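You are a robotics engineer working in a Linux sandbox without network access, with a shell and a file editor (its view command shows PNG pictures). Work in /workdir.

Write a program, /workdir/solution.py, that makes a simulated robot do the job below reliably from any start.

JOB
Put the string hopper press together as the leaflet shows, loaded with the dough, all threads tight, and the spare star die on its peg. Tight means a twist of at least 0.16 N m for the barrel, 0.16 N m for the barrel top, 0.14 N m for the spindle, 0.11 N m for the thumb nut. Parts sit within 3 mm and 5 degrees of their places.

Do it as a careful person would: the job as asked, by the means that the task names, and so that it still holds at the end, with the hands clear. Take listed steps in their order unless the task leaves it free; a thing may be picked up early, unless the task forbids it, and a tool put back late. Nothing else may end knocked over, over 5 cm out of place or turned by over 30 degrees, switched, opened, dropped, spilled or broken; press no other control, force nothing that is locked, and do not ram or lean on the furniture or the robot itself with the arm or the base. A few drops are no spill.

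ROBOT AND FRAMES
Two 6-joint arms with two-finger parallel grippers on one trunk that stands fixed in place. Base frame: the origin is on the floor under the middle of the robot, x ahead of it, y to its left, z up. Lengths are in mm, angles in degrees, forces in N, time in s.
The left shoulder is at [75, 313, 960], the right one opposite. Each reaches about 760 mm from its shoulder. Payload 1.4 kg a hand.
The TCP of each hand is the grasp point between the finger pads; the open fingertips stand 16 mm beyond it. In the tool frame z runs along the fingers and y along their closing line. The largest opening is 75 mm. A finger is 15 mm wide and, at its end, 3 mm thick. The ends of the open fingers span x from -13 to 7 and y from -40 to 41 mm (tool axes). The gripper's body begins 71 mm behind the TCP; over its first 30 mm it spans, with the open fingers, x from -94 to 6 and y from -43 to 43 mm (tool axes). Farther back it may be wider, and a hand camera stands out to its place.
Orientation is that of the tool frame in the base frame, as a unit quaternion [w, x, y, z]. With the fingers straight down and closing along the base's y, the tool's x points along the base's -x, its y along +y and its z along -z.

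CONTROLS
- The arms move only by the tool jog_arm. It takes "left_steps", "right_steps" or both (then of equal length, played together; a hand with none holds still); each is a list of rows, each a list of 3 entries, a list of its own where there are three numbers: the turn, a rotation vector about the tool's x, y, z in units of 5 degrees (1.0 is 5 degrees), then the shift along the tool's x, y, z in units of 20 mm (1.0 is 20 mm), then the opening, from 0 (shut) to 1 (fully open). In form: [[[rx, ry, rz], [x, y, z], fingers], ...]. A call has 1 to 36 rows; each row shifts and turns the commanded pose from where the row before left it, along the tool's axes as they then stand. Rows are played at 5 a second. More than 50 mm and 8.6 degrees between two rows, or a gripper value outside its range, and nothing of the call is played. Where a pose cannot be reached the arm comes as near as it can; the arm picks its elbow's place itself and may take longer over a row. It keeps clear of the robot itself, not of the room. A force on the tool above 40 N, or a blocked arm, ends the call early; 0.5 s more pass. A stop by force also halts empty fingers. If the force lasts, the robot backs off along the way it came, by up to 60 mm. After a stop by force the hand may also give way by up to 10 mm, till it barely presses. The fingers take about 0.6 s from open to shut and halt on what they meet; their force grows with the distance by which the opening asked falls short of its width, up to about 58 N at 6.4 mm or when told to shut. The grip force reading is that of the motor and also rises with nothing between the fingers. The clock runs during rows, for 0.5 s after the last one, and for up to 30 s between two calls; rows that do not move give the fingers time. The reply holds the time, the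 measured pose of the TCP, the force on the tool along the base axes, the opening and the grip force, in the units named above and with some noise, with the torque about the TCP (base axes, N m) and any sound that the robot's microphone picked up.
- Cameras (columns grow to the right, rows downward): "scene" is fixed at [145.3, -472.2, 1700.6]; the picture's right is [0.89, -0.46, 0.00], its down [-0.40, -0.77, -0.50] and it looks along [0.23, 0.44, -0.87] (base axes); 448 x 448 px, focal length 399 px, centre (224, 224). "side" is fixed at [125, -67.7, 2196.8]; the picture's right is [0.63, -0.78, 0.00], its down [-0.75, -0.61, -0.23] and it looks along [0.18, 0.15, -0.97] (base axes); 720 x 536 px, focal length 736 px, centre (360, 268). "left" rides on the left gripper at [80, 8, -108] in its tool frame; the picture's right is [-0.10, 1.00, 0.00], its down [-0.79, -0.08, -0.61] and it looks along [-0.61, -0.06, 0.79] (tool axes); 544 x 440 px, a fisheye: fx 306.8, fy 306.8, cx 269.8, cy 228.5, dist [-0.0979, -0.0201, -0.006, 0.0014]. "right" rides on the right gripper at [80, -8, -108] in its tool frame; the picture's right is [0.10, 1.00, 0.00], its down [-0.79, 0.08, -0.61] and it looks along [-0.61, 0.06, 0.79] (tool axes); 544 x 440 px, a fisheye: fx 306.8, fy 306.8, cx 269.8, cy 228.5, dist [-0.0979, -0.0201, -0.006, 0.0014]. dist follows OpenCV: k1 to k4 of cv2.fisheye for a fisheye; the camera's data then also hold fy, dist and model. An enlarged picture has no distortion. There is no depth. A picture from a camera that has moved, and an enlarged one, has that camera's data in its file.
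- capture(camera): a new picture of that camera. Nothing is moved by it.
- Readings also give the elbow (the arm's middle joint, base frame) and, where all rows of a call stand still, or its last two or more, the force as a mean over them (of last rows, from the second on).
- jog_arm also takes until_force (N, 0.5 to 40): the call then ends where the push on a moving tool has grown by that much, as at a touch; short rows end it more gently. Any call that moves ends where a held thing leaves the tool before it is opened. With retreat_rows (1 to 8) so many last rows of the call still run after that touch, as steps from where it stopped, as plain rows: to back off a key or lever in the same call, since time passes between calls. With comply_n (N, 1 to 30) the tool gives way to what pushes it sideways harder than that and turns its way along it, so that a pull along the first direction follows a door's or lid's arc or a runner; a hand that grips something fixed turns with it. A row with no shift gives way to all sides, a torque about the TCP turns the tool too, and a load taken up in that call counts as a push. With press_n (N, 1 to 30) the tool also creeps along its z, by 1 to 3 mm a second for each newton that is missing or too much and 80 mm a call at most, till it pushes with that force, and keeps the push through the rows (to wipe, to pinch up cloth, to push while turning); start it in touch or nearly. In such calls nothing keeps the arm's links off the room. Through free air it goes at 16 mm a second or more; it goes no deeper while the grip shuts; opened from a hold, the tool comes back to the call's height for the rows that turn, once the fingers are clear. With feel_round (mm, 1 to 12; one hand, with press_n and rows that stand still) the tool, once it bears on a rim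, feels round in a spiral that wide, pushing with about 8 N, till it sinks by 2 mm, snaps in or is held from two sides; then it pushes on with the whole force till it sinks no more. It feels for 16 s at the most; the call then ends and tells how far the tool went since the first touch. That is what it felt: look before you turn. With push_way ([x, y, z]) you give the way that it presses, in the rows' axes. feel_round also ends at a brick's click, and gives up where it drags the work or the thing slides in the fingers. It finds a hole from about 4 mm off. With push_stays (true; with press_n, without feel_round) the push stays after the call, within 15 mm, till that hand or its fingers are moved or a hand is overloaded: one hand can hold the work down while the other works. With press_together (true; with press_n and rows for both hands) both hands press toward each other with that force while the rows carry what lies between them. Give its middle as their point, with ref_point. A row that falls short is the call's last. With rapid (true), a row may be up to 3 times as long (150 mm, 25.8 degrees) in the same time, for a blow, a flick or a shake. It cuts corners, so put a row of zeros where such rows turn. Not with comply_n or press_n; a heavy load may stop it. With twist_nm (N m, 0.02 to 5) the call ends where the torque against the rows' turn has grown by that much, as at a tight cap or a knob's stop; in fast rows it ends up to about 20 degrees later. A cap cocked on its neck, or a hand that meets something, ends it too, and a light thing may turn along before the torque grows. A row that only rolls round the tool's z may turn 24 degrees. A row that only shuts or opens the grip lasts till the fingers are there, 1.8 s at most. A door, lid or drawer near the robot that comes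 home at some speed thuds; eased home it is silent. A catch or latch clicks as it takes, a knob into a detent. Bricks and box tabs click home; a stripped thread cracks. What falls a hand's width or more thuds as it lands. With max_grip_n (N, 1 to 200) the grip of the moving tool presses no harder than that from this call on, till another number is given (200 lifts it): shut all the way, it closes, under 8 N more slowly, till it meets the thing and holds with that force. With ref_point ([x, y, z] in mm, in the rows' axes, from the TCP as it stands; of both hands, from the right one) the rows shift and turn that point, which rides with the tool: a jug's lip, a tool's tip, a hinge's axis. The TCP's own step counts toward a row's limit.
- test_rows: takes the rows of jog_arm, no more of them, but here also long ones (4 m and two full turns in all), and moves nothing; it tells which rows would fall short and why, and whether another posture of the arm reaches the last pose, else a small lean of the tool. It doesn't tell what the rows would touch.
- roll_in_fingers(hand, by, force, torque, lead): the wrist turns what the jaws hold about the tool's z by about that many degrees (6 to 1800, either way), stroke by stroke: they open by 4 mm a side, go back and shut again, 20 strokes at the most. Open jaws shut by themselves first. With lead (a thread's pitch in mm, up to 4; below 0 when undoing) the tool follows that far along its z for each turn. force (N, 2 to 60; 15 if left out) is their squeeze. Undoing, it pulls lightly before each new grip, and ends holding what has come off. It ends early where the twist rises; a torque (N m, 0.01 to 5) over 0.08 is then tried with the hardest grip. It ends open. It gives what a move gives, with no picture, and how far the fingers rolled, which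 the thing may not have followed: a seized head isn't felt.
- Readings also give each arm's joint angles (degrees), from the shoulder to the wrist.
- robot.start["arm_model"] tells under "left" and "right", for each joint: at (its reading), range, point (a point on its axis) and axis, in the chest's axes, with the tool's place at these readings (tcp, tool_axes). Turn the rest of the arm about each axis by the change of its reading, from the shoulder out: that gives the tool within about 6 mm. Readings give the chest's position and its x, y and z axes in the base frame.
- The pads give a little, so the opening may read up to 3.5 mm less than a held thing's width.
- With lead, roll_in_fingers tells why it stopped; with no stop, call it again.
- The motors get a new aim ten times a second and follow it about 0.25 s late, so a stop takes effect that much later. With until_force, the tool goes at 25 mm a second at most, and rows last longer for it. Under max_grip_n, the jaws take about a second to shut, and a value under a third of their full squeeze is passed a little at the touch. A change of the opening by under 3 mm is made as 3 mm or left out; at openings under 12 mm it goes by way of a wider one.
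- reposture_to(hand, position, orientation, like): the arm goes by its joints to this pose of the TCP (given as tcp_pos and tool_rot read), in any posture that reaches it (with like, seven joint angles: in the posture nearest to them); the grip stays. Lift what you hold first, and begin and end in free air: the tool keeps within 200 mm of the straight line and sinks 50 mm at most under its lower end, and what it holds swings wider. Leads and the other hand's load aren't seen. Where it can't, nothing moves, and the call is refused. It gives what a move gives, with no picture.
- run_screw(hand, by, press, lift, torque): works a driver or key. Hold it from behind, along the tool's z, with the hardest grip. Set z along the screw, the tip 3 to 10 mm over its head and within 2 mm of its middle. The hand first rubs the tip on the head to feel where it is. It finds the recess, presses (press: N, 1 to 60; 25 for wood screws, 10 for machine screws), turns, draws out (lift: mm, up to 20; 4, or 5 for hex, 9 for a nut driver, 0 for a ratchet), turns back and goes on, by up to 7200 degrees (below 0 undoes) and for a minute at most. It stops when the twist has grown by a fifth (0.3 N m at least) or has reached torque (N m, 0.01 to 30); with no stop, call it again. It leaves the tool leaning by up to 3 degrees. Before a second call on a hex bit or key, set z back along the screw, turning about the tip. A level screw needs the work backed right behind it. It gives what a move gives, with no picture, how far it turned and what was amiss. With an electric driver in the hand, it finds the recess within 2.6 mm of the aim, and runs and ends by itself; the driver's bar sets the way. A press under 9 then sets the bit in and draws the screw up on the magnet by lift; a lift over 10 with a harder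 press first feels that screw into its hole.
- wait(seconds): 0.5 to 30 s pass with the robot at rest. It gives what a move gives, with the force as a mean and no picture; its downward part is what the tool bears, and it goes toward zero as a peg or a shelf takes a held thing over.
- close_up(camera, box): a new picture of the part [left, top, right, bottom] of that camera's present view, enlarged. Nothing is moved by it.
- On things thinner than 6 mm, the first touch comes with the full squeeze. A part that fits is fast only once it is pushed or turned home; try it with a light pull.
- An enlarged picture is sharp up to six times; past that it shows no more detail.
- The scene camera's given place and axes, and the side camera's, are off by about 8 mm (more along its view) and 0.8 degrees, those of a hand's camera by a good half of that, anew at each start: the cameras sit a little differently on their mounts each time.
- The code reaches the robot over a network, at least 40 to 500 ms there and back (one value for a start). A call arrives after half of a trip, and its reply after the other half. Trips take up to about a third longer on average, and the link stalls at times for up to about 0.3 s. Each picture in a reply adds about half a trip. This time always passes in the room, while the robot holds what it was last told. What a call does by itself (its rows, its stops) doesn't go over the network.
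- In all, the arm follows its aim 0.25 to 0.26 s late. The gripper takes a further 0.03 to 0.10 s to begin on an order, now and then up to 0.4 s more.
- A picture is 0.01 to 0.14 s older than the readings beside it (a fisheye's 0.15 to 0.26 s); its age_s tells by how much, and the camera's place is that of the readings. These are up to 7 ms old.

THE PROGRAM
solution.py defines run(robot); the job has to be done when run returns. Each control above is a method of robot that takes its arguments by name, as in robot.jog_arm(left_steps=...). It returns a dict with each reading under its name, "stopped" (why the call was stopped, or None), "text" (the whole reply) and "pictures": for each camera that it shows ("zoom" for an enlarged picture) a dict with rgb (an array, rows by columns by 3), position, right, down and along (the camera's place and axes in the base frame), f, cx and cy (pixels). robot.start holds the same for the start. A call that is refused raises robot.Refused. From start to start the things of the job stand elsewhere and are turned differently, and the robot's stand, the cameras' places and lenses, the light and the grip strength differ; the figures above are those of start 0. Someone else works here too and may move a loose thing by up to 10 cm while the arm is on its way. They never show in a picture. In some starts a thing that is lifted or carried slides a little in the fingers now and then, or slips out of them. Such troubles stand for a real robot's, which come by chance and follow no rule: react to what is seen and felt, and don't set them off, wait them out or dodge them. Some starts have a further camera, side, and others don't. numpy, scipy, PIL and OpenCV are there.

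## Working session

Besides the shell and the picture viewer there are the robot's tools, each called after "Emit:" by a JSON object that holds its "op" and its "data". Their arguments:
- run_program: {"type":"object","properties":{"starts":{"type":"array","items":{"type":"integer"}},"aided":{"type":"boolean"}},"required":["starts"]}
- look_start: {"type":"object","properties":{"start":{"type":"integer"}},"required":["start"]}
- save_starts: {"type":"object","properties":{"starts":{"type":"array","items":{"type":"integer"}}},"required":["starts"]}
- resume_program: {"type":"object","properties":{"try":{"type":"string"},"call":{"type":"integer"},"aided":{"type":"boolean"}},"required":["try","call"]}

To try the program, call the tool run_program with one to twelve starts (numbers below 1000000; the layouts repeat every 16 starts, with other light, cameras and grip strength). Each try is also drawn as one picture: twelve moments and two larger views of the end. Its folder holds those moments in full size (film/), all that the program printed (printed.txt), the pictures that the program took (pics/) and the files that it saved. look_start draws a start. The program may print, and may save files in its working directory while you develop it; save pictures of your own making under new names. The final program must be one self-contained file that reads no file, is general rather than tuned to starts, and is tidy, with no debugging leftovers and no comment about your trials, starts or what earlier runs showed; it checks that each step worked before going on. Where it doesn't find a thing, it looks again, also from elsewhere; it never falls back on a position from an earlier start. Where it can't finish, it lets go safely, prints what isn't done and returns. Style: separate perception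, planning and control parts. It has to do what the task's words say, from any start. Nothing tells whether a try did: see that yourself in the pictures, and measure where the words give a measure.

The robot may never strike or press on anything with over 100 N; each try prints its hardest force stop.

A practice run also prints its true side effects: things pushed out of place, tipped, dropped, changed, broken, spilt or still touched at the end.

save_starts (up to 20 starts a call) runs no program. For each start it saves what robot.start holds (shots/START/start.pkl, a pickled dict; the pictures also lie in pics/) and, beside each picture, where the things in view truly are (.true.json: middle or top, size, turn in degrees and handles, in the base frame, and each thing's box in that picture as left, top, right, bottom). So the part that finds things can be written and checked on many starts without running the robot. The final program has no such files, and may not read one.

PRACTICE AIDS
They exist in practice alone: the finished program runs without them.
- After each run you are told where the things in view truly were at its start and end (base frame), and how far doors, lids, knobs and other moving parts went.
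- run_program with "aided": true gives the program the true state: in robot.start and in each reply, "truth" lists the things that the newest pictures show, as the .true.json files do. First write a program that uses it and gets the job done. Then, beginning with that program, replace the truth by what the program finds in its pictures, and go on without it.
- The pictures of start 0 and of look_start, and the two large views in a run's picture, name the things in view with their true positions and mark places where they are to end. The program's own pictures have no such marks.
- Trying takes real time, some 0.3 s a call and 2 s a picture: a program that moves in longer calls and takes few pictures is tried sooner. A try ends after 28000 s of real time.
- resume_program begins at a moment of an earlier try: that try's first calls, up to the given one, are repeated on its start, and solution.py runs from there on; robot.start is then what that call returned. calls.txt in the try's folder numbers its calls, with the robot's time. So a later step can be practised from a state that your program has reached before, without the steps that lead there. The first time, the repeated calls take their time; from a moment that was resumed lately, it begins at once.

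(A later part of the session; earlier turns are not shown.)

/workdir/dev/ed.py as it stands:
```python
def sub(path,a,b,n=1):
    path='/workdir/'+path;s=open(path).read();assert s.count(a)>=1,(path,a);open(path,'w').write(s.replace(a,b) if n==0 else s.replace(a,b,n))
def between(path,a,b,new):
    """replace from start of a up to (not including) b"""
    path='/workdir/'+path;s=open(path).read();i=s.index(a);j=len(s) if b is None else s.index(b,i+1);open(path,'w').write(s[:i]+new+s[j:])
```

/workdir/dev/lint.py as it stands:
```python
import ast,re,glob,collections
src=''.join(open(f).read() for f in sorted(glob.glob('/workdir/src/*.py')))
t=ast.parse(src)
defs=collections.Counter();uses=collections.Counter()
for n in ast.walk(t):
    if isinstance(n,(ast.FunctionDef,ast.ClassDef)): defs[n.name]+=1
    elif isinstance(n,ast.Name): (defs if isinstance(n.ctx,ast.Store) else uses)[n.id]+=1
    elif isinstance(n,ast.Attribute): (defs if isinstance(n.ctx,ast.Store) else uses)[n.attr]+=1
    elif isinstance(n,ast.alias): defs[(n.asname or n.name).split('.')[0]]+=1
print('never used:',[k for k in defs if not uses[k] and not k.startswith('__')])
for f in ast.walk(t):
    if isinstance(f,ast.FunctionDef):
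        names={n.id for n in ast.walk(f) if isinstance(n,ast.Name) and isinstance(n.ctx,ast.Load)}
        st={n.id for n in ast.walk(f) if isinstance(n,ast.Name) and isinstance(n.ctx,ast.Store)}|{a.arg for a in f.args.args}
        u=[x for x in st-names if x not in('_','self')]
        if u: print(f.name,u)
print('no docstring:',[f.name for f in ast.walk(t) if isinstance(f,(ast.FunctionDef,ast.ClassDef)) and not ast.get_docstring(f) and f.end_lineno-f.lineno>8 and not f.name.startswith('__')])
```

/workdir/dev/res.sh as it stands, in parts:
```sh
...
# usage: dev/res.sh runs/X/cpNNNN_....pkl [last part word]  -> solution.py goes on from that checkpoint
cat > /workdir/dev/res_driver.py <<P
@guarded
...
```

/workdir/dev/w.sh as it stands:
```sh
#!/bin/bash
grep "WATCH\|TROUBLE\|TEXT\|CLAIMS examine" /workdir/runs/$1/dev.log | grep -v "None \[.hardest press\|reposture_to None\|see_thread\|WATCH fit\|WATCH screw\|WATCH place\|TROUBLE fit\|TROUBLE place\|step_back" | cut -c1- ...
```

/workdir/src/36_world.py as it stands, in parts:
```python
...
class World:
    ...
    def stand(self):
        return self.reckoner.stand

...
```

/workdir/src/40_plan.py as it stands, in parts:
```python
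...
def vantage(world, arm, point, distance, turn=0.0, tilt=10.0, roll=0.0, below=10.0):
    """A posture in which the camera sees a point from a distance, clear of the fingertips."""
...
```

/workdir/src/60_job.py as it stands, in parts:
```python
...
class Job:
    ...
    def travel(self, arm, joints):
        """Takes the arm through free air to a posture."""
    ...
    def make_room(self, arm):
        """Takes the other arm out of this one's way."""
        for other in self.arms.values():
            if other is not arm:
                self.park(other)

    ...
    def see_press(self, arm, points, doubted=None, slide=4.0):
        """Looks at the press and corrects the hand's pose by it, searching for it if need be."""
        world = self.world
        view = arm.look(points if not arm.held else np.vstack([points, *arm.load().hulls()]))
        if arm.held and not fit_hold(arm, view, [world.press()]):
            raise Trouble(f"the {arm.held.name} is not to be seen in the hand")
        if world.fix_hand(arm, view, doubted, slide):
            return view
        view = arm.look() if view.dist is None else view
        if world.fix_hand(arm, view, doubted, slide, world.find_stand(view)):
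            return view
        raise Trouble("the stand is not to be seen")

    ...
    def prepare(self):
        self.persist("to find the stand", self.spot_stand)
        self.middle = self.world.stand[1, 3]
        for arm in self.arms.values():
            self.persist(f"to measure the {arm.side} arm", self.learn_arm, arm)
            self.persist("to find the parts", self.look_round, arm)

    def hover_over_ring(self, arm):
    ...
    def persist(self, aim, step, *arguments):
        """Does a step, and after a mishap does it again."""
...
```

View /tmp/m.png

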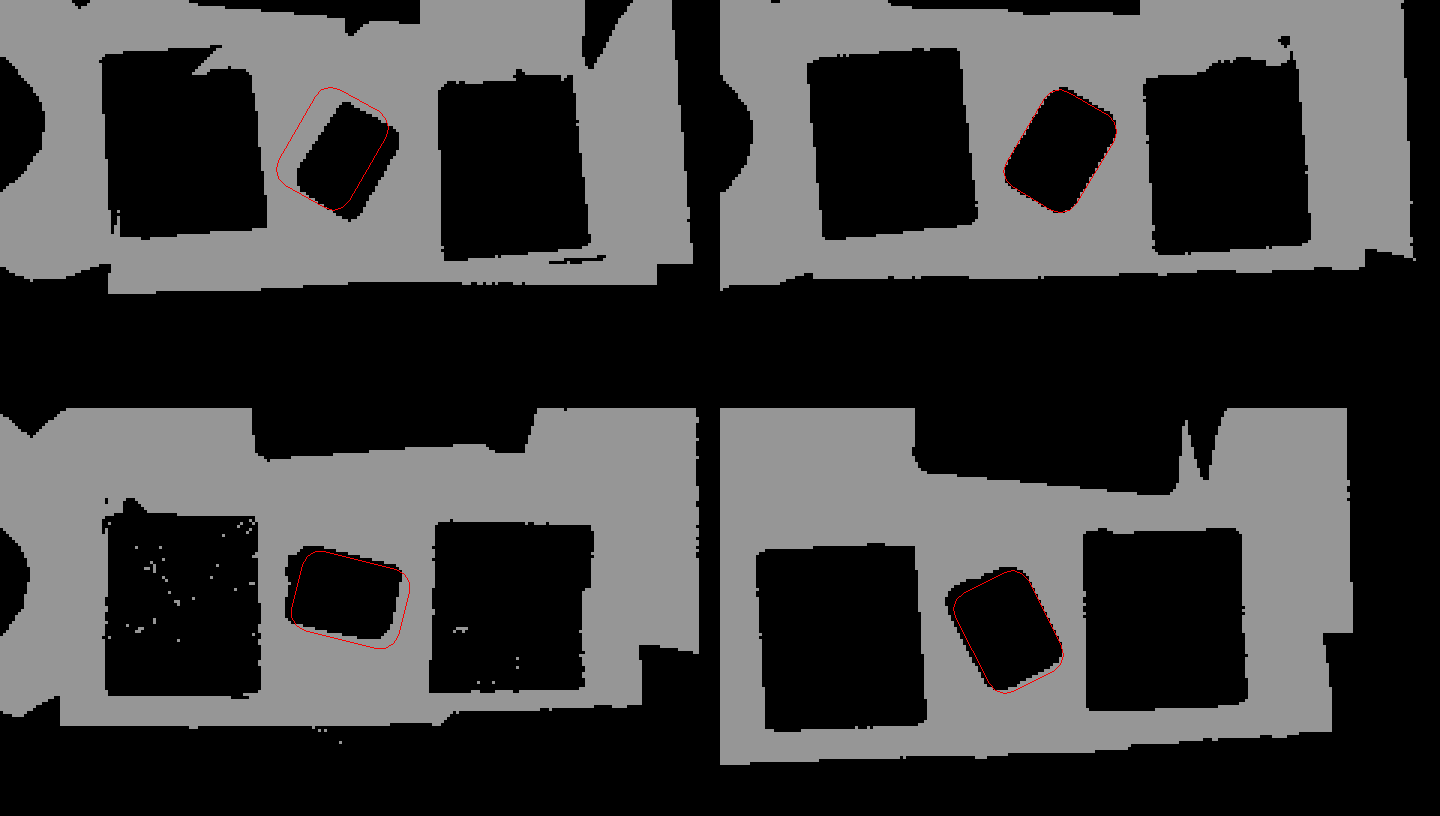

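```bash
cd /workdir; python3 - <<'E'
import sys;sys.path.insert(0,'/workdir/dev')
from ed import *
sub('src/60_job.py','''        self.middle = self.world.stand[1, 3]
        for arm in self.arms.values():
            self.persist(f"to measure the {arm.side} arm", self.learn_arm, arm)
            self.persist("to find the parts", self.look_round, arm)
''','''        for arm in reversed(self.arms.values()):
            self.persist(f"to measure the {arm.side} arm", self.learn_arm, arm)
        self.middle = self.world.stand[1, 3]
        for arm in self.arms.values():
            self.persist("to find the parts", self.look_round, arm)
''')
sub('src/60_job.py','''        world = self.world
        self.travel(arm, vantage(world, arm, world.stand[:3, 3] - (110''','''        world = self.world
        self.make_room(arm)
        self.travel(arm, vantage(world, arm, world.stand[:3, 3] - (110''')
E
dev/w.sh 081_start115 150 | grep -i "handle\|spindle" | tail -12; python3 - <<'E'
import re
for run in ('081_start115','081_start147'):
    on=False
    for l in open(f'/workdir/runs/{run}/dev.log'):
        if 'WATCH bring cross' in l: on=True;print(run,l[:110].strip())
        if 'WATCH put_in cross' in l: on=False
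        if on and 'sink<' in l: print('  ',re.sub(r' lag.*? gap',' gap',l)[:110].strip())
E
```

```text
[526] WATCH take spindle  off [ 110. -272.] z 33 yaw -49 tilt 1 stand [481.  10.] -39 
[529] WATCH bring spindle  off [ 1. -3.] z 190 yaw -32 tilt 0 stand [481.  10.] -39 57.234470234698605
[540] WATCH put_in spindle  off [-0.  1.] z 176 yaw -33 tilt 0 stand [481.  10.] -39 
[542] WATCH start_thread spindle  off [-0.  1.] z 173 yaw -108 tilt 0 stand [481.  10.] -39 0.6243848975388196
[632] WATCH tighten spindle est z 162.4 off [-0.  1.] z 162 yaw -36 tilt 0 stand [481.  10.] -39 True
[636] WATCH confirm spindle est z 162.0 off [-0.  1.] z 162 yaw -36 tilt 0 stand [481.  10.] -39 
[652] WATCH take cross handle  off [  27. -220.] z 18 yaw -49 tilt 1 stand [481.  10.] -39 
[655] WATCH bring cross handle  off [1. 3.] z 266 yaw -127 tilt 1 stand [481.  10.] -39 15.000000023485281
[762] TROUBLE put_in cross handle the cross handle does not go in ([482.0, 10.0, 974.0], [966.0, 981.0], -175.0, 0)
[767] WATCH bring cross handle  off [-0.  1.] z 266 yaw -128 tilt 1 stand [481.  10.] -39 15.0256295293467
[793] WATCH put_in cross handle  off [1. 1.] z 233 yaw -128 tilt 1 stand [481.  10.] -39 
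[796] WATCH confirm cross handle est z 234.0 off [-0.  1.] z 234 yaw -128 tilt 0 stand [481.  10.] -39 
081_start115 [655] WATCH bring cross handle  off [1. 3.] z 266 yaw -127 tilt 1 stand [481.  10.] -39 15.000000023485281
   [663] r sink<enter t1178 tip [496.   32.4 971.1] gap 20.9 36.5 f [-1.2 -0.5  1.1] m [0.01, 0.07, 0.01]
   [681] r sink<enter t1196 tip [497.   34.4 967.5] gap 20.9 36.5 f [1.6 1.8 3.7] m [0.0, 0.11, 0.0]
   [683] r sink<enter t1198 tip [497.2  34.3 970.7] gap 20.9 36.2 f [ 2.5  2.3 -0.5] m [0.01, 0.04, 0.0]
   [691] r sink<enter t1207 tip [497.3  34.6 968.3] gap 20.9 37.1 f [-3.2 -2.   0.5] m [0.03, 0.01, -0.01]
   [693] r sink<enter t1210 tip [497.5  34.9 973.5] gap 20.9 37.2 f [5.2 4.3 1. ] m [-0.01, 0.06, 0.01]
   [707] r sink<enter t1224 tip [498.   33.7 969. ] gap 20.9 36.6 f [-0.2  0.2  3.1] m [0.0, 0.11, -0.01]
   [709] r sink<enter t1227 tip [497.9  33.5 972.8] gap 20.9 36.3 f [ 3.   2.8 -0.5] m [0.05, 0.05, 0.02]
   [726] r sink<enter t1245 tip [497.5  32.6 967.8] gap 20.9 36.0 f [-0.8 -0.2  2. ] m [0.02, 0.09, -0.02]
   [728] r sink<enter t1247 tip [497.4  32.2 968.2] gap 20.9 36.3 f [ 0.3  0.1 -2. ] m [0.03, 0.0, -0.05]
   [741] r sink<enter t1261 tip [497.1  32.2 967.6] gap 20.9 37.0 f [-0.1  0.2  2.8] m [-0.02, 0.07, 0.01]
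   [743] r sink<enter t1264 tip [497.6  32.5 968.9] gap 20.9 36.5 f [-0.2 -0.2 -3. ] m [0.02, -0.05, -0.04]
   [760] r sink<enter t1281 tip [497.5  31.6 969. ] gap 20.9 36.4 f [-0.4  0.3  2.7] m [-0.05, 0.08, 0.02]
   [762] r sink<enter t1283 tip [497.6  31.8 973.8] gap 20.9 36.4 f [4.  4.5 0.1] m [0.04, 0.03, -0.03]
081_start115 [767] WATCH bring cross handle  off [-0.  1.] z 266 yaw -128 tilt 1 stand [481.  10.] -39 15.0256295293467
   [782] r sink<enter t1304 tip [498.   32.7 972.3] gap 20.9 36.8 f [-5.4 -3.5 -2.3] m [-0.01, 0.0, -0.05]
   [787] r sink<enter t1310 tip [497.9  32.9 967.8] gap 20.9 36.9 f [-1.9 -1.5  1.8] m [0.04, -0.02, -0.02]
   [789] r sink<enter t1312 tip [498.3  32.5 968.4] gap 20.9 36.7 f [ 0.7  1.2 -2.4] m [0.03, -0.02, -0.01]
   [792] r sink<enter t1317 tip [497.5  32.3 962.5] gap 20.9 36.1 f [-3.5 -2.1 -1. ] m [-0.01, -0.01, -0.02]
081_start147 [716] WATCH bring cross handle  off [-2. -2.] z 265 yaw -143 tilt 0 stand [554.  35.] -33 7.500000006610961
   [724] l sink<enter t1343 tip [569.6  64.6 976.2] gap 21.2 36.7 f [ 0.4 -0.6  1.7] m [0.0, 0.03, 0.03]
   [750] l sink<enter t1370 tip [570.   63.7 968.1] gap 21.2 36.6 f [-2.1  1.2  1.2] m [-0.01, 0.03, -0.01]
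   [752] l sink<enter t1372 tip [569.8  63.6 970.5] gap 21.2 36.3 f [-1.8  1.4 -3.3] m [-0.03, -0.03, 0.01]
   [773] l sink<enter t1392 tip [569.7  64.6 967.1] gap 21.2 36.5 f [-4.2  2.6  0.8] m [-0.01, 0.03, 0.02]
   [775] l sink<enter t1394 tip [569.5  64.1 968.8] gap 21.2 36.1 f [ 1.4 -0.7 -2.3] m [-0.05, -0.04, 0.0]
   [787] l sink<enter t1407 tip [569.9  64.7 966.5] gap 21.2 36.3 f [-0.2 -0.7  3.4] m [0.04, 0.07, 0.02]
   [790] l sink<enter t1410 tip [570.1  63.9 968.2] gap 21.2 36.2 f [ 4.9 -3.6  0.3] m [-0.01, 0.03, -0.05]
   [808] l sink<enter t1430 tip [570.1  63.7 967.8] gap 21.2 36.5 f [-7.1  4.7 -1.2] m [-0.02, -0.03, -0.05]
   [810] l sink<enter t1432 tip [570.9  64.6 969.9] gap 21.2 36.3 f [-0.7  0.3 -2.6] m [-0.03, -0.08, 0.05]
   [846] l sink<enter t1467 tip [571.5  63.8 967.2] gap 21.2 37.1 f [ 1.3 -1.1  3.1] m [0.04, 0.13, -0.04]
   [849] l sink<enter t1470 tip [571.6  64.8 971.3] gap 21.2 36.5 f [-1.4  1.4 -3.1] m [-0.08, -0.07, -0.02]
   [860] l sink<enter t1481 tip [568.5  62.5 966.4] gap 21.2 36.8 f [-6.2  4.7 -2.2] m [-0.05, -0.04, -0.02]
   [862] l sink<enter t1484 tip [568.9  61.8 971.1] gap 21.2 36.9 f [ 4.8 -2.5 -0.8] m [-0.01, 0.02, -0.01]
081_start147 [867] WATCH bring cross handle  off [1. 1.] z 271 yaw -142 tilt 1 stand [554.  35.] -33 7.984747671461745
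   [879] l sink<enter t1503 tip [570.8  62.8 971. ] gap 21.2 36.7 f [-7.7  6.  -3.6] m [-0.02, -0.02, -0.03]
   [894] l sink<enter t1517 tip [570.   62.3 968. ] gap 21.2 36.8 f [-1.1  0.6  0.9] m [0.03, 0.0, -0.02]
   [896] l sink<enter t1520 tip [569.6  62.4 970.4] gap 21.2 36.6 f [ 3.8 -3.  -1.1] m [-0.02, 0.05, 0.0]
   [901] l sink<enter t1525 tip [569.4  62.9 967.4] gap 21.2 35.9 f [-0.6  0.6  0.6] m [0.0, 0.06, -0.01]
   [903] l sink<enter t1528 tip [569.7  62.3 972.7] gap 21.2 36.3 f [-2.5  2.  -3.6] m [-0.02, -0.04, -0.05]
   [916] l sink<enter t1541 tip [571.5  61.3 966.8] gap 21.2 36.2 f [-6.7  4.4  0.1] m [-0.11, -0.03, -0.03]
   [919] l sink<enter t1544 tip [572.   61.3 970.7] gap 21.2 37.1 f [ 4.6 -3.4  0.3] m [0.02, -0.01, -0.03]
   [938] l sink<enter t1563 tip [570.4  61.8 967.6] gap 21.2 36.3 f [-3.4  2.1  1. ] m [0.01, 0.03, -0.02]
   [940] l sink<enter t1565 tip [570.3  61.2 970. ] gap 21.2 36.9 f [ 5.6 -4.4  0.9] m [0.0, 0.07, -0.01]
   [960] l sink<enter t1586 tip [570.   63.3 965.8] gap 21.2 36.8 f [-4.8  3.8  0. ] m [-0.05, -0.01, -0.01]
   [963] l sink<enter t1590 tip [570.2  63.9 968.9] gap 21.2 36.7 f [ 5.  -3.9  0.2] m [0.03, -0.01, -0.02]
   [982] l sink<enter t1611 tip [568.7  63.2 963.6] gap 21.2 37.1 f [ 0.9 -0.9  1.2] m [0.04, 0.08, 0.04]
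```

```bash
cd /workdir && ls src dev runs | head -150 && wc -l src/*.py && python3 dev/lint.py; awk 'length>100' src/*.py | head
```

```text
dev:
bench.py
build.sh
core.py
e1.py
e2.py
e3.py
e4.py
e5.py
e6.py
e7.py
ed.py
full.py
holds.py
hooks.py
k1.pkl
k1.py
k2.py
k3.py
k4.py
k5.py
kin0.py
leaf.png
leaf.py
lib0.py
lint.py
looks.py
m.png
m2.png
m_scene.png
m_side.png
meas.py
mont.py
old
q.py
res.sh
s1.py
s3.py
s4.py
s5.py
s6.py
s7.py
s8.py
slips.sh
t.py
t1.py
t10.py
t11.py
t12.py
t13.py
t14.py
t15.py
t16.py
t2.py
t20.py
t21.py
t22.py
t23.py
t24.py
t25.py
t26.py
t27.py
t28.py
t29.py
t3.py
t30.py
t31.py
t32.py
t33.py
t34.py
t35.py
t36.py
t37.py
t38.py
t39.py
t4.py
t40.py
t41.py
t42.py
t43.py
t44.py
t45.py
t46.py
t47.py
t5.py
t6.py
t7.py
t8.py
t9.py
truth.py
tw.py
w.sh
x1.py
x2.py
x3.py
x4.py
x5.py
x50.py
x51.py
x52.py
x6.py
x60.py
x61.py
x62.py
x63.py
x68.py
x7.py
x8.py
x9.py

runs:
002_start0
003_start0
004_start0
005_start0
006_start0
006_start2
007_start2
008_start2
009_start2
010_start0
010_start2
011_start0
012_start0
013_start0
013_start11
014_start0
014_start11
015_start0
016_start4
017_start0
017_start5
018_start5
018_start7
019_start0
020_start0
021_start0
022_start0
023_start0
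024_start0
025_start0
026_start0
027_start0
028_start0
029_start0
030_start0
031_start0
032_start0
033_start0
034_start0
    25 src/00_head.py
   307 src/10_geometry.py
   209 src/20_models.py
    41 src/25_chain.py
   271 src/30_fit.py
   167 src/32_search.py
   103 src/34_reckon.py
   311 src/36_world.py
   396 src/40_plan.py
   327 src/50_arm.py
   592 src/60_job.py
  2749 total
never used: ['run', '_']
edges ['eye']
hides ['eye']
no docstring: ['stand_shapes', 'note']
```

```bash
cd /workdir && cat src/60_job.py
```

```text
# ======================================================================
# Control: the job
# ======================================================================

# Looks at the stand from which an arm learns its errors: distance, turn, tilt and roll.
LESSONS = ((290, 0, 10, 0), (250, 55, 5, 0), (330, 25, 30, 12), (250, -55, 5, 0),
           (330, -25, 30, -12), (220, 0, 20, 0))
# Places to look for parts from: ahead, aside of the stand's first place, and the hand's turn.
SURVEY_SPOTS = ((470, 265, 0), (370, 265, 0), (470, 200, 25), (520, 320, -25), (400, 60, 0))
# The tray on which each part is looked for first.
TRAYS = {kind: "left" if kind in (STAR_DIE, BRASS_DIE, DOUGH, TOP) else "right" for kind in PARTS}
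ATTEMPTS = 14
DRAG = 11.0             # about what it takes to slide the stand
SCREW_PUSH = 2.0
LAST_STRETCH = 45.0     # the end of a thread, which is turned in small steps
FIRM_TWIST = 1.8 * max(kind.tight for kind in PARTS)


class Job:
    """Does the leaflet's steps one by one, and checks each by sight or by feel."""

    def __init__(self, robot):
        self.robot = robot
        chest = pose(robot.start["chest position"])
        reckoner = Reckoner({side: Chain(robot.start["arm_model"][side], chest) for side in SIDES})
        self.arms = {side: Arm(robot, side, reckoner) for side in SIDES}
        self.world = World(reckoner)
        self.middle = 0.0       # the y of the stand as it was found, between the two trays
        self.parked = set()
        self.working = self.arms[SIDES[0]]      # the arm that has moved last

    # Getting about

    def travel(self, arm, joints):
        """Takes the arm through free air to a posture."""
        if joints is None:
            raise Trouble("a pose is out of reach")
        self.parked.discard(arm)
        self.working = arm
        arm.relax()
        arm.follow(free_path(self.world, arm, joints))

    @staticmethod
    def slide(arm, goal, speed=12.0, whole=True):
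        """Takes the hand straight to a pose."""
        arm.follow(straight_path(arm, goal, whole=whole), speed)

    def park(self, arm):
        yaw = 25 * np.sign(arm.foot[1])
        tip = arm.foot * (1, 1, 0) + 270 * heading(yaw) + UP * (self.world.table + 230)
        if arm not in self.parked:
            self.travel(arm, reach(arm, hand_pose(tip, yaw, 10)))
            self.parked.add(arm)

    def make_room(self, arm):
        """Takes the other arm out of this one's way."""
        for other in self.arms.values():
            if other is not arm:
                self.park(other)

    def nearer_arm(self):
        return min(self.arms.values(), key=lambda arm: norm(arm.foot - self.world.stand[:3, 3]))

    def back_out(self, arm, distance=30.0):
        """Draws the open hand back along its fingers."""
        self.slide(arm, backed(arm.tool, distance), whole=False)

    # Getting to know the table

    def spot_stand(self):
        """Finds the stand roughly, in the pictures at hand or else from new places."""
        world, pictures = self.world, self.robot.start["pictures"]
        frame = world.find_stand(
            *(View(picture) for name, picture in pictures.items() if name not in SIDES),
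            *(arm.place_view(View(pictures[side])) for side, arm in self.arms.items()))
        for arm in self.arms.values():
            if frame is None:
                self.travel(arm, vantage(world, arm, np.array([480, 0, world.table]), 400))
                frame = world.find_stand(arm.look())
                self.park(arm)
        if frame is None:
            raise Trouble("the stand is not to be seen")
        world.reckoner.put_stand(frame)

    def see_press(self, arm, points, doubted=None, slide=4.0):
        """Looks at the press and corrects the hand's pose by it, searching for it if need be."""
        world = self.world
        view = arm.look(points if not arm.held else np.vstack([points, *arm.load().hulls()]))
        if arm.held and not fit_hold(arm, view, [world.press()]):
            raise Trouble(f"the {arm.held.name} is not to be seen in the hand")
        if world.fix_hand(arm, view, doubted, slide):
            return view
        view = arm.look() if view.dist is None else view
        if world.fix_hand(arm, view, doubted, slide, world.find_stand(view)):
            return view
        raise Trouble("the stand is not to be seen")

    def learn_arm(self, arm):
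        """Looks at the stand from several sides, which shows the arm's and the camera's errors."""
        world, mounted, learnt = self.world, False, 0
        fingers = np.vstack([finger_cut(i, FULL_GAP, side) for i in (0, 1) for side in (-1, 1)])
        arm.asked_gap = FULL_GAP
        self.make_room(arm)
        for distance, *stance in LESSONS:
            with suppress(Trouble):
                plate = apply(world.stand, (PLATE[0], 0, 30))
                self.travel(arm, vantage(world, arm, plate, distance, *stance))
                mounted = mounted or fit_camera_mount(arm, arm.look(apply(arm.tool, 1.2 * fingers)))
                if mounted and not learnt:
                    view = arm.look()
                    world.fix_hand(arm, view, slide=20, guess=world.find_stand(view))
                if mounted:
                    corners = np.vstack(world.press().hulls())
                    self.see_press(arm, corners, slide=8 if learnt > 2 else 20)
                    learnt += 1
        if learnt < 3:
            raise Trouble(f"the {arm.side} arm could not be measured")

    def survey(self, arm, kinds, upset=None):
        """Looks over the table from one place after another till these parts are found.

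        Doubtful sightings are enlarged, as are those of a part that may have fallen over.
        """
        world, side = self.world, np.sign(arm.foot[1])
        arm.asked_gap = FULL_GAP
        for x, y, turn in SURVEY_SPOTS:
            point = np.array([x, self.middle + side * y, world.table])
            joints = vantage(world, arm, point, 370, side * turn, tilt=5, below=24)
            if joints is None:
                continue
            self.travel(arm, joints)
            view = arm.look()
            world.map_bare_table(view)
            world.find_parts(view, upset)
            for kind in kinds:
                if kind in world.loose and (kind is upset or not world.knows(kind)):
                    points = around(apply(world.loose[kind], UP * kind.height / 2),
                                    max(kind.radius, kind.height / 2) + 20)
                    if view.shows(points).all() and arm.frame(points):
                        world.examine(arm.look(points), kind, upset)
            if all(map(world.knows, kinds)):
                return

    def look_round(self, arm):
        """Looks at the table before the stand, and at the tray on this arm's side."""
        world = self.world
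        self.make_room(arm)
        self.travel(arm, vantage(world, arm, world.stand[:3, 3] - (110, 0, 0), 370, 0, 0, 0, 20))
        world.map_bare_table(arm.look())
        self.survey(arm, [kind for kind in PARTS if TRAYS[kind] == arm.side])

    def prepare(self):
        self.persist("to find the stand", self.spot_stand)
        for arm in reversed(self.arms.values()):
            self.persist(f"to measure the {arm.side} arm", self.learn_arm, arm)
        self.middle = self.world.stand[1, 3]
        for arm in self.arms.values():
            self.persist("to find the parts", self.look_round, arm)

    def hover_over_ring(self, arm):
        """Brings the open hand over the stand's ring. Returns its bearing and its tilt."""
        world = self.world
        for _ in range(3):
            tip = apply(world.stand, UP * STAND.grip.height)
            yaws = rate_yaws(arm, tip)
            _, yaw, tilt = min(((*best_yaw(world, arm, tip, yaws, tilt, FULL_GAP, 35), tilt)
                                for tilt in range(10, 50, 5)), key=lambda item: item[0])
            if yaw is None:
                raise Trouble("the stand cannot be reached")
            self.travel(arm, reach(arm, hand_pose(tip + UP * 30, yaw, tilt)))
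            self.see_press(arm, around(tip, 70))
            if norm(apply(world.stand, UP * STAND.grip.height) - tip) < 10:
                return yaw, tilt
        raise Trouble("the stand is not where it was")

    def drag_stand(self):
        """Takes the stand by its ring and slides it over the table."""
        world, arm = self.world, self.nearer_arm()
        arm.asked_gap = FULL_GAP
        self.make_room(arm)
        yaw, tilt = self.hover_over_ring(arm)
        shift = plan_drag(world, self.arms)
        if shift is None:
            return
        # The fingers reach round the ring a little, so that the pull wedges it between them.
        behind = -8 * heading(yaw) * (heading(yaw) @ unit(shift))
        goal = hand_pose(apply(world.stand, UP * STAND.grip.height) + behind, yaw, tilt)
        self.slide(arm, shifted(goal, UP * 6))
        arm.settle(goal, FINGERTIP, across=2, height=1.5)
        if arm.close(STAND.grip):
            grasp = inverse(arm.tool) @ world.stand
            path = straight_path(arm, shifted(arm.tool, shift), 18, whole=False)
            arm.pull(path, DRAG * unit(shift))
            world.reckoner.put_stand(arm.tool @ grasp)
        arm.set_gap(FULL_GAP)
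        self.back_out(arm, 40)
        self.see_press(arm, around(apply(world.stand, UP * 40), 90), slide=8)

    def draw_stand_near(self):
        """Slides the stand toward the robot, where both hands can work on it from above."""
        with suppress(Trouble):
            for _ in range(4):
                if plan_drag(self.world, self.arms) is not None:
                    self.persist("to slide the stand", self.drag_stand)

    # Taking a part

    def see_part(self, arm, kind, *slides):
        """Finds a loose part exactly, if it lies within one of these distances of where it was."""
        world, before = self.world, self.world.loose[kind]
        points = np.vstack(Group(kind.shapes, before).hulls())
        for slide in slides:
            view = arm.look(np.vstack([points + slide + 3, points - slide - 3]))
            if world.fix_part(view, kind, slide):
                if has_fallen(world.loose[kind]) != has_fallen(before):
                    raise Trouble(f"the {kind.name} lies the other way up")
                return
        world.rethink(view, kind)
        raise Trouble(f"the {kind.name} is not as it was")

    def locate(self, kind):
        """Searches the table for a part, however it lies, on its own tray first."""
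        for arm in sorted(self.arms.values(), key=lambda arm: arm.side != TRAYS[kind]):
            if not self.world.knows(kind):
                self.make_room(arm)
                self.survey(arm, [kind], kind)
        if kind not in self.world.loose:
            if kind in self.world.homes:    # it may be in the press, which the next attempt checks
                self.world.fitted[kind] = upright(*kind.seat)
            raise Trouble(f"the {kind.name} is not to be seen")

    def take(self, kind, arm, yaw, tilt):
        """Picks a part up."""
        world, grip = self.world, grip_on(kind, self.world.loose[kind])
        hover = hover_height(kind, grip)
        world.tried.append((world.loose[kind][:3, 3], yaw))

        def grasp(above=0.0):
            return shifted(grasp_pose(kind, world.loose[kind], yaw, tilt), UP * above)

        self.make_room(arm)
        arm.asked_gap = grip.opening
        self.travel(arm, reach(arm, grasp(hover)))
        self.see_part(arm, kind, 10, 40)
        arm.settle(grasp(hover), FINGERTIP, across=3, height=8, lean=3)
        self.slide(arm, grasp(1.0))
        for _ in range(3):
            arm.settle(grasp(), FINGERTIP, across=1.3, height=grip.leeway, rounds=8)
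            self.see_part(arm, kind, 3)
            miss = arm.miss(grasp(), FINGERTIP)
            if norm(miss[:2]) < 2.0 and abs(miss[2]) < grip.leeway + 0.5:
                break
        if not arm.close(grip):
            raise Trouble(f"the fingers did not close on the {kind.name}")
        frame = world.remove(kind)
        arm.take_hold(kind, frame)
        place = footing(kind, frame)
        arm.source = place, hand_yaw(arm.tool), tilt if has_fallen(frame) else None
        self.slide(arm, shifted(arm.tool, UP * (35 if kind.holder else 18)), whole=False)

    def put_back(self, arm):
        """Sets the held part down on the table."""
        if not arm.held:
            return
        kind, goal = arm.held, resting_pose(arm, *arm.source)
        standing = not has_fallen(goal @ arm.hold)
        self.travel(arm, reach(arm, shifted(goal, UP * 35)))
        for level in (26, 1) if kind.holder and standing else (6, 1):
            self.slide(arm, shifted(goal, UP * level), speed=6)
            arm.settle(shifted(goal, UP * level), arm.hold[:3, 3], across=0.8, rounds=8)
        if arm.source[2] is None:
            self.world.restore(kind, righted(goal @ arm.hold))
        self.let_go(arm)

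    def let_go(self, arm):
        arm.held = None
        arm.set_gap(arm.grip.width + 10)
        self.back_out(arm)

    # Bringing it to its seat

    def over_seat(self, kind, level):
        """The point over a part's seat at this height from the table."""
        return apply(self.world.stand, (*kind.seat[:2], level))

    def level(self, arm):
        """The height of the held part's underside from the table."""
        return arm.load().position[2] - self.world.table

    def bring(self, arm):
        """Carries the part to some way over its mouth. Returns the hand's bearing there."""
        world, kind = self.world, arm.held
        tilt = hand_tilt(carrying_pose(arm, arm.load().position, hand_yaw(arm.tool)))
        for _ in range(3):
            point = self.over_seat(kind, kind.mouth + RISE)
            yaw = plan_seating(world, arm, kind, tilt)[1]
            if yaw is None:
                break
            self.travel(arm, reach(arm, carrying_pose(arm, point, yaw)))
            self.see_press(arm, around(self.over_seat(kind, kind.mouth - 20), 70))
            if norm(self.over_seat(kind, kind.mouth + RISE) - point) < 8:
                world.tried.append((point, yaw))
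                return yaw
        raise Trouble(f"the {kind.name} cannot be brought to its place")

    def line_up(self, arm, yaw, mouth, above=4.0, falling=False):
        """Holds the part so that sinking, or falling, takes it to a mouth. Tells if it is so."""
        kind = arm.held

        def goal(level):
            way = -UP if falling else arm.sinking(arm.hold[:3, 3])[0]
            return carrying_pose(arm, self.over_seat(kind, mouth) - way * (level - mouth), yaw)

        if abs(self.level(arm) - mouth - above) > 3:
            self.slide(arm, goal(mouth + above + 1))
        for _ in range(5):
            arm.settle(goal(mouth + above), arm.hold[:3, 3], across=2.5, height=1.8, rounds=6)
            level = max(self.level(arm), mouth + 1)
            arm.settle(goal(level), arm.hold[:3, 3], 0.75 * kind.play, 3, 3, rounds=8)
            self.see_press(arm, around(self.over_seat(kind, mouth), 50), slide=0)
            miss = arm.miss(goal(self.level(arm)), arm.hold[:3, 3])
            if norm(miss[:2]) < kind.play or (self.level(arm) < mouth - 1 and not falling):
                return True
        return False

    def enter(self, arm, yaw, mouth, depth):
        """Lowers the part by some depth into or over a mouth, again and again till it goes."""
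        kind = arm.held
        for turn in (0, 0, 4, -4, 8, -8):
            self.line_up(arm, yaw + turn, mouth)
            check(arm.sink(self.level(arm) - mouth + depth + 1.5))
            self.see_press(arm, around(self.over_seat(kind, mouth), 50), slide=0)
            if self.level(arm) < mouth - 0.45 * depth:
                return
            check(arm.sink(-4))
        raise Trouble(f"the {kind.name} does not go in")

    def put_in(self, arm, yaw):
        """Takes the part from over its mouth down to where it is let go or its thread begins."""
        kind = arm.held
        if kind is BRASS_DIE:
            # The fingers cannot follow it into its recess, so it falls the last little way.
            over_tips = (arm.load().position - apply(arm.tool, FINGERTIP))[2]
            if not self.line_up(arm, yaw, kind.mouth + max(over_tips, 0), 2.5, falling=True):
                raise Trouble(f"the {kind.name} does not come to rest over its recess")
            return
        self.enter(arm, yaw, kind.mouth, min(kind.mouth - kind.release, 6))
        if kind is HANDLE:
            self.enter(arm, yaw, SQUARE_MOUTH, SQUARE_MOUTH - kind.release)
        elif self.level(arm) > kind.release + 2.5:
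            point = self.over_seat(kind, kind.release)
            self.slide(arm, carrying_pose(arm, point, hand_yaw(arm.tool)), speed=6)

    def place(self, arm):
        """Puts the held part in, starts its thread if it has one, and lets go."""
        self.put_in(arm, self.bring(arm))
        self.count_in(arm, self.start_thread(arm) if arm.held.pitch else 0.0)
        self.let_go(arm)

    def count_in(self, arm, advance=0.0):
        """Counts the held part as in its seat, or as this far down its thread."""
        kind = arm.held
        level = kind.release - advance if kind.pitch else kind.seat[2]
        facing = yaw_of(inverse(self.world.stand) @ arm.load().pose)
        self.world.fitted[kind] = upright(*kind.seat[:2], level, facing)

    def confirm(self, arm, kind):
        """Looks whether a part that was let go lies in its seat, from other sides if in doubt."""
        world, point, places = self.world, self.over_seat(kind, kind.release), []
        for turn in (None, 30, -30):
            with suppress(Trouble):
                if turn:
                    self.travel(arm, vantage(world, arm, point, 240, turn, below=6))
                view = self.see_press(arm, around(point, 60), kind)
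                place, seated = world.find_in_seat(view, kind)
                if seated:
                    return
                places.append(place)
        if not places:
            raise Trouble("the press is not to be seen")
        world.unseat(kind, next((place for place in places if place is not None), None))
        raise Trouble(f"the {kind.name} is not in its seat")

    # Threads

    def turn(self, arm, aim, angle, pitch=0.0, push=0.0, **options):
        """Turns the hand about the press's axis, from the pose it aims at, along a thread.

        Returns the new aim and the angle that was turned, which is less after a stop.
        """
        def screwed(by):
            return shifted(turned(aim, UP * by, self.world.stand[:3, 3]), UP * by * pitch / 360)

        angles = np.linspace(0, angle, 2 + int(abs(angle) / 8))
        if arm.swing([screwed(by) for by in angles], push, **options):
            angle = angle / 2 + wrap(hand_yaw(arm.tool) - hand_yaw(aim) - angle / 2)
        return screwed(angle), angle

    def start_thread(self, arm):
        """Gives the held part its first stroke. Returns how far down that takes it."""
        kind = arm.held
        aim = carrying_pose(arm, self.over_seat(kind, kind.release), hand_yaw(arm.tool))
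        stroke = max(stroke_range(self.world, arm, aim)[0], -LONGEST_STROKE)
        angle = self.turn(arm, aim, stroke, kind.pitch, SCREW_PUSH, twist_nm=0.15)[1]
        if not arm.feels() or angle > 0.5 * stroke:
            raise Trouble(f"the {kind.name} does not take its thread")
        arm.relax()
        return -angle * kind.pitch / 360

    def grip_point(self, kind):
        return apply(self.world.stand @ self.world.fitted[kind], UP * kind.twirl.height)

    def see_thread(self, arm, kind):
        view = self.see_press(arm, around(self.grip_point(kind) - UP * 20, 60), kind)
        if not self.world.fix_height(view, kind):
            raise Trouble(f"the {kind.name} is not to be seen on its thread")

    def wind(self, arm, kind, yaw, tilt):
        """Turns the open hand round a part on its thread to a bearing."""
        tip = self.grip_point(kind) + UP * 3 * (kind is NUT)
        now = hand_yaw(arm.tool), hand_tilt(arm.tool)
        straight = outward(arm, tip)
        change = np.array([wrap(yaw - straight) - wrap(now[0] - straight), tilt - now[1]])
        shares = np.linspace(0, 1, 2 + int(norm(change) / 8))
        check(arm.swing([hand_pose(tip, *(now + share * change)) for share in shares]))

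    def grip_anew(self, arm, kind, yaw, tilt, look):
        """Winds the open hand back and grips a part on its thread."""
        arm.relax()
        self.wind(arm, kind, yaw, tilt)
        if look:
            self.see_thread(arm, kind)
        arm.settle(hand_pose(self.grip_point(kind), yaw, tilt), FINGERTIP, across=2.5,
                   height=kind.twirl.leeway + 1, lean=3, rounds=4)
        if not arm.close(kind.twirl):
            raise Trouble(f"the fingers did not close on the {kind.name}")

    def tighten(self, arm, kind, stroke, idle):
        """Turns on in small steps till the twist is firm, or as firm as grip and stand allow.

        idle is what the twist reads in free turning. Tells if the part is tight.
        """
        aim, twists = arm.tool, [0.0]
        while stroke < 0:
            aim, angle = self.turn(arm, aim, -4 if twists[-1] < 0.06 else -2, kind.pitch)
            stroke -= min(angle, -1)
            twists.append(arm.twist - idle)
            reached = np.convolve(twists, (0.5, 0.5), "valid")
            yielding = len(reached) > 8 and reached[-6:].max() < reached[:-6].max() + 0.02
            if reached[-1] > FIRM_TWIST or (yielding and reached.max() > 1.3 * kind.tight):
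                self.turn(arm, aim, 1.5, kind.pitch)
                return True
        return False

    def run_down(self, arm, kind, running, tightening):
        """Turns a part down its thread stroke by stroke, and tightens it.

        Each of the two kinds of stroke has a tilt and two end bearings. The tightening begins
        where the part is nearly home, or where the strokes stall.
        """
        frame, idle, stalls = self.world.fitted[kind], [], 0
        for count in range(60):
            left = (frame[2, 3] - kind.seat[2]) * 360 / kind.pitch - LAST_STRETCH
            loose = left > 10 and stalls < 2
            tilt, low, high = running if loose else tightening
            if not loose:
                high = min(high, (low + high) / 2 + 40)
            self.grip_anew(arm, kind, high, tilt, look=count % 4 == 3)
            if loose:
                stroke = max(low - high, -left)
                angle = self.turn(arm, arm.tool, stroke, kind.pitch, twist_nm=0.15)[1]
                frame[2, 3] += angle * kind.pitch / 360
                tight, stalls = False, 0 if angle == stroke else stalls + 1
                if not stalls:
                    idle.append(arm.twist)
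            else:
                tight, stalls = self.tighten(arm, kind, low - high, np.median(idle or [0.08])), 0
            arm.set_gap(kind.twirl.width + 14)
            if tight:
                frame[2, 3] = kind.seat[2]
                return
        raise Trouble(f"the {kind.name} does not get tight")

    def screw_home(self, kind):
        """Screws a part that has taken its thread home with the nearer arm."""
        world, arm, hover = self.world, self.nearer_arm(), hover_height(kind, kind.twirl)
        running, tightening = (plan_strokes(world, arm, self.grip_point(kind), wanted, hover)
                               for wanted in (180, 60))
        stance = outward(arm, self.grip_point(kind)), running[0]
        self.make_room(arm)
        arm.asked_gap = kind.twirl.opening
        self.travel(arm, reach(arm, backed(hand_pose(self.grip_point(kind), *stance), hover)))
        self.see_thread(arm, kind)
        self.slide(arm, hand_pose(self.grip_point(kind) + UP * 2, *stance))
        self.run_down(arm, kind, running, tightening)
        self.wind(arm, kind, *stance)
        self.back_out(arm, 20)
        self.confirm(arm, kind)
        if kind is SPINDLE:
            world.fix_square(arm.look(around(self.over_seat(kind, HANDLE.seat[2]), 25)))
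        with suppress(Trouble):
            self.back_out(arm, hover - 15)

    # The job as a whole

    def step_back(self, arm):
        """Brings the hand into free air after a mishap. A part that is still held stays so."""
        if arm in self.parked:
            return
        arm.relax()
        if arm.held and not arm.feels():
            if norm((arm.load().position - self.over_seat(arm.held, 0))[:2]) < 15:
                self.count_in(arm)      # it may have fallen in, which the next attempt checks
            arm.held = None
        with suppress(Trouble):
            if arm.held:
                arm.mishaps += 1
                rise = np.clip(arm.held.mouth + 10 - self.level(arm), 5, 50)
                self.slide(arm, shifted(arm.tool, UP * rise), whole=False)
            else:
                arm.set_gap(max(arm.asked_gap, arm.gap + 10))
                self.back_out(arm)

    def persist(self, aim, step, *arguments):
        """Does a step, and after a mishap does it again."""
        for attempt in range(1, ATTEMPTS + 1):
            try:
                return step(*arguments)
            except (Trouble, self.robot.Refused, *MISREADINGS) as trouble:
                print(f"Attempt {attempt} {aim} failed: {trouble}.")
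                self.step_back(self.working)
        raise Trouble(f"it was not possible {aim}")

    def get_hold_of(self, kind):
        """Returns the arm that holds a part. After two mishaps the part is taken anew.

        A part that has fallen over is first set up again.
        """
        world, arms = self.world, self.arms.values()
        if self.working.mishaps > 1:
            self.put_back(self.working)
        for _ in range(5):
            if self.working.held:
                return self.working
            if kind not in world.loose:
                self.locate(kind)
            grasp = plan_grasp(world, arms, kind)
            grasp, release = (grasp, None) if grasp else plan_righting(world, arms, kind)
            if grasp is None:
                world.refute(kind)
                raise Trouble(f"the {kind.name} is out of reach where it seems to be")
            self.take(kind, *grasp)
            if release:
                self.working.source = release
                self.put_back(self.working)
        raise Trouble(f"the {kind.name} does not stay upright")

    def fit(self, kind):
        """Fits one part, going on from wherever a mishap has left it."""
        placed = kind in self.world.fitted
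        if not placed:
            self.place(self.get_hold_of(kind))
        if placed or not kind.pitch:
            self.confirm(self.working, kind)
        if kind.pitch:
            self.screw_home(kind)

    def withdraw(self):
        """Sets down what is still held, and takes the hands clear."""
        for arm in (self.working, *self.arms.values()):
            with suppress(Trouble):
                self.persist("to set a part down", self.put_back, arm)
            with suppress(Trouble):
                self.persist("to take a hand clear", self.park, arm)


def run(robot):
    """Does the job, or as much of it as can be done."""
    job, open_parts = Job(robot), list(PARTS)
    try:
        job.prepare()
        job.draw_stand_near()
        while open_parts:
            job.world.tried.clear()
            job.persist(f"to fit the {open_parts[0].name}", job.fit, open_parts[0])
            del open_parts[0]
        print("The press is together, and the star die is on its peg.")
    except Trouble as trouble:
        print(f"Stopped: {trouble}. Not done:", ", ".join(kind.name for kind in open_parts))
    job.withdraw()
```

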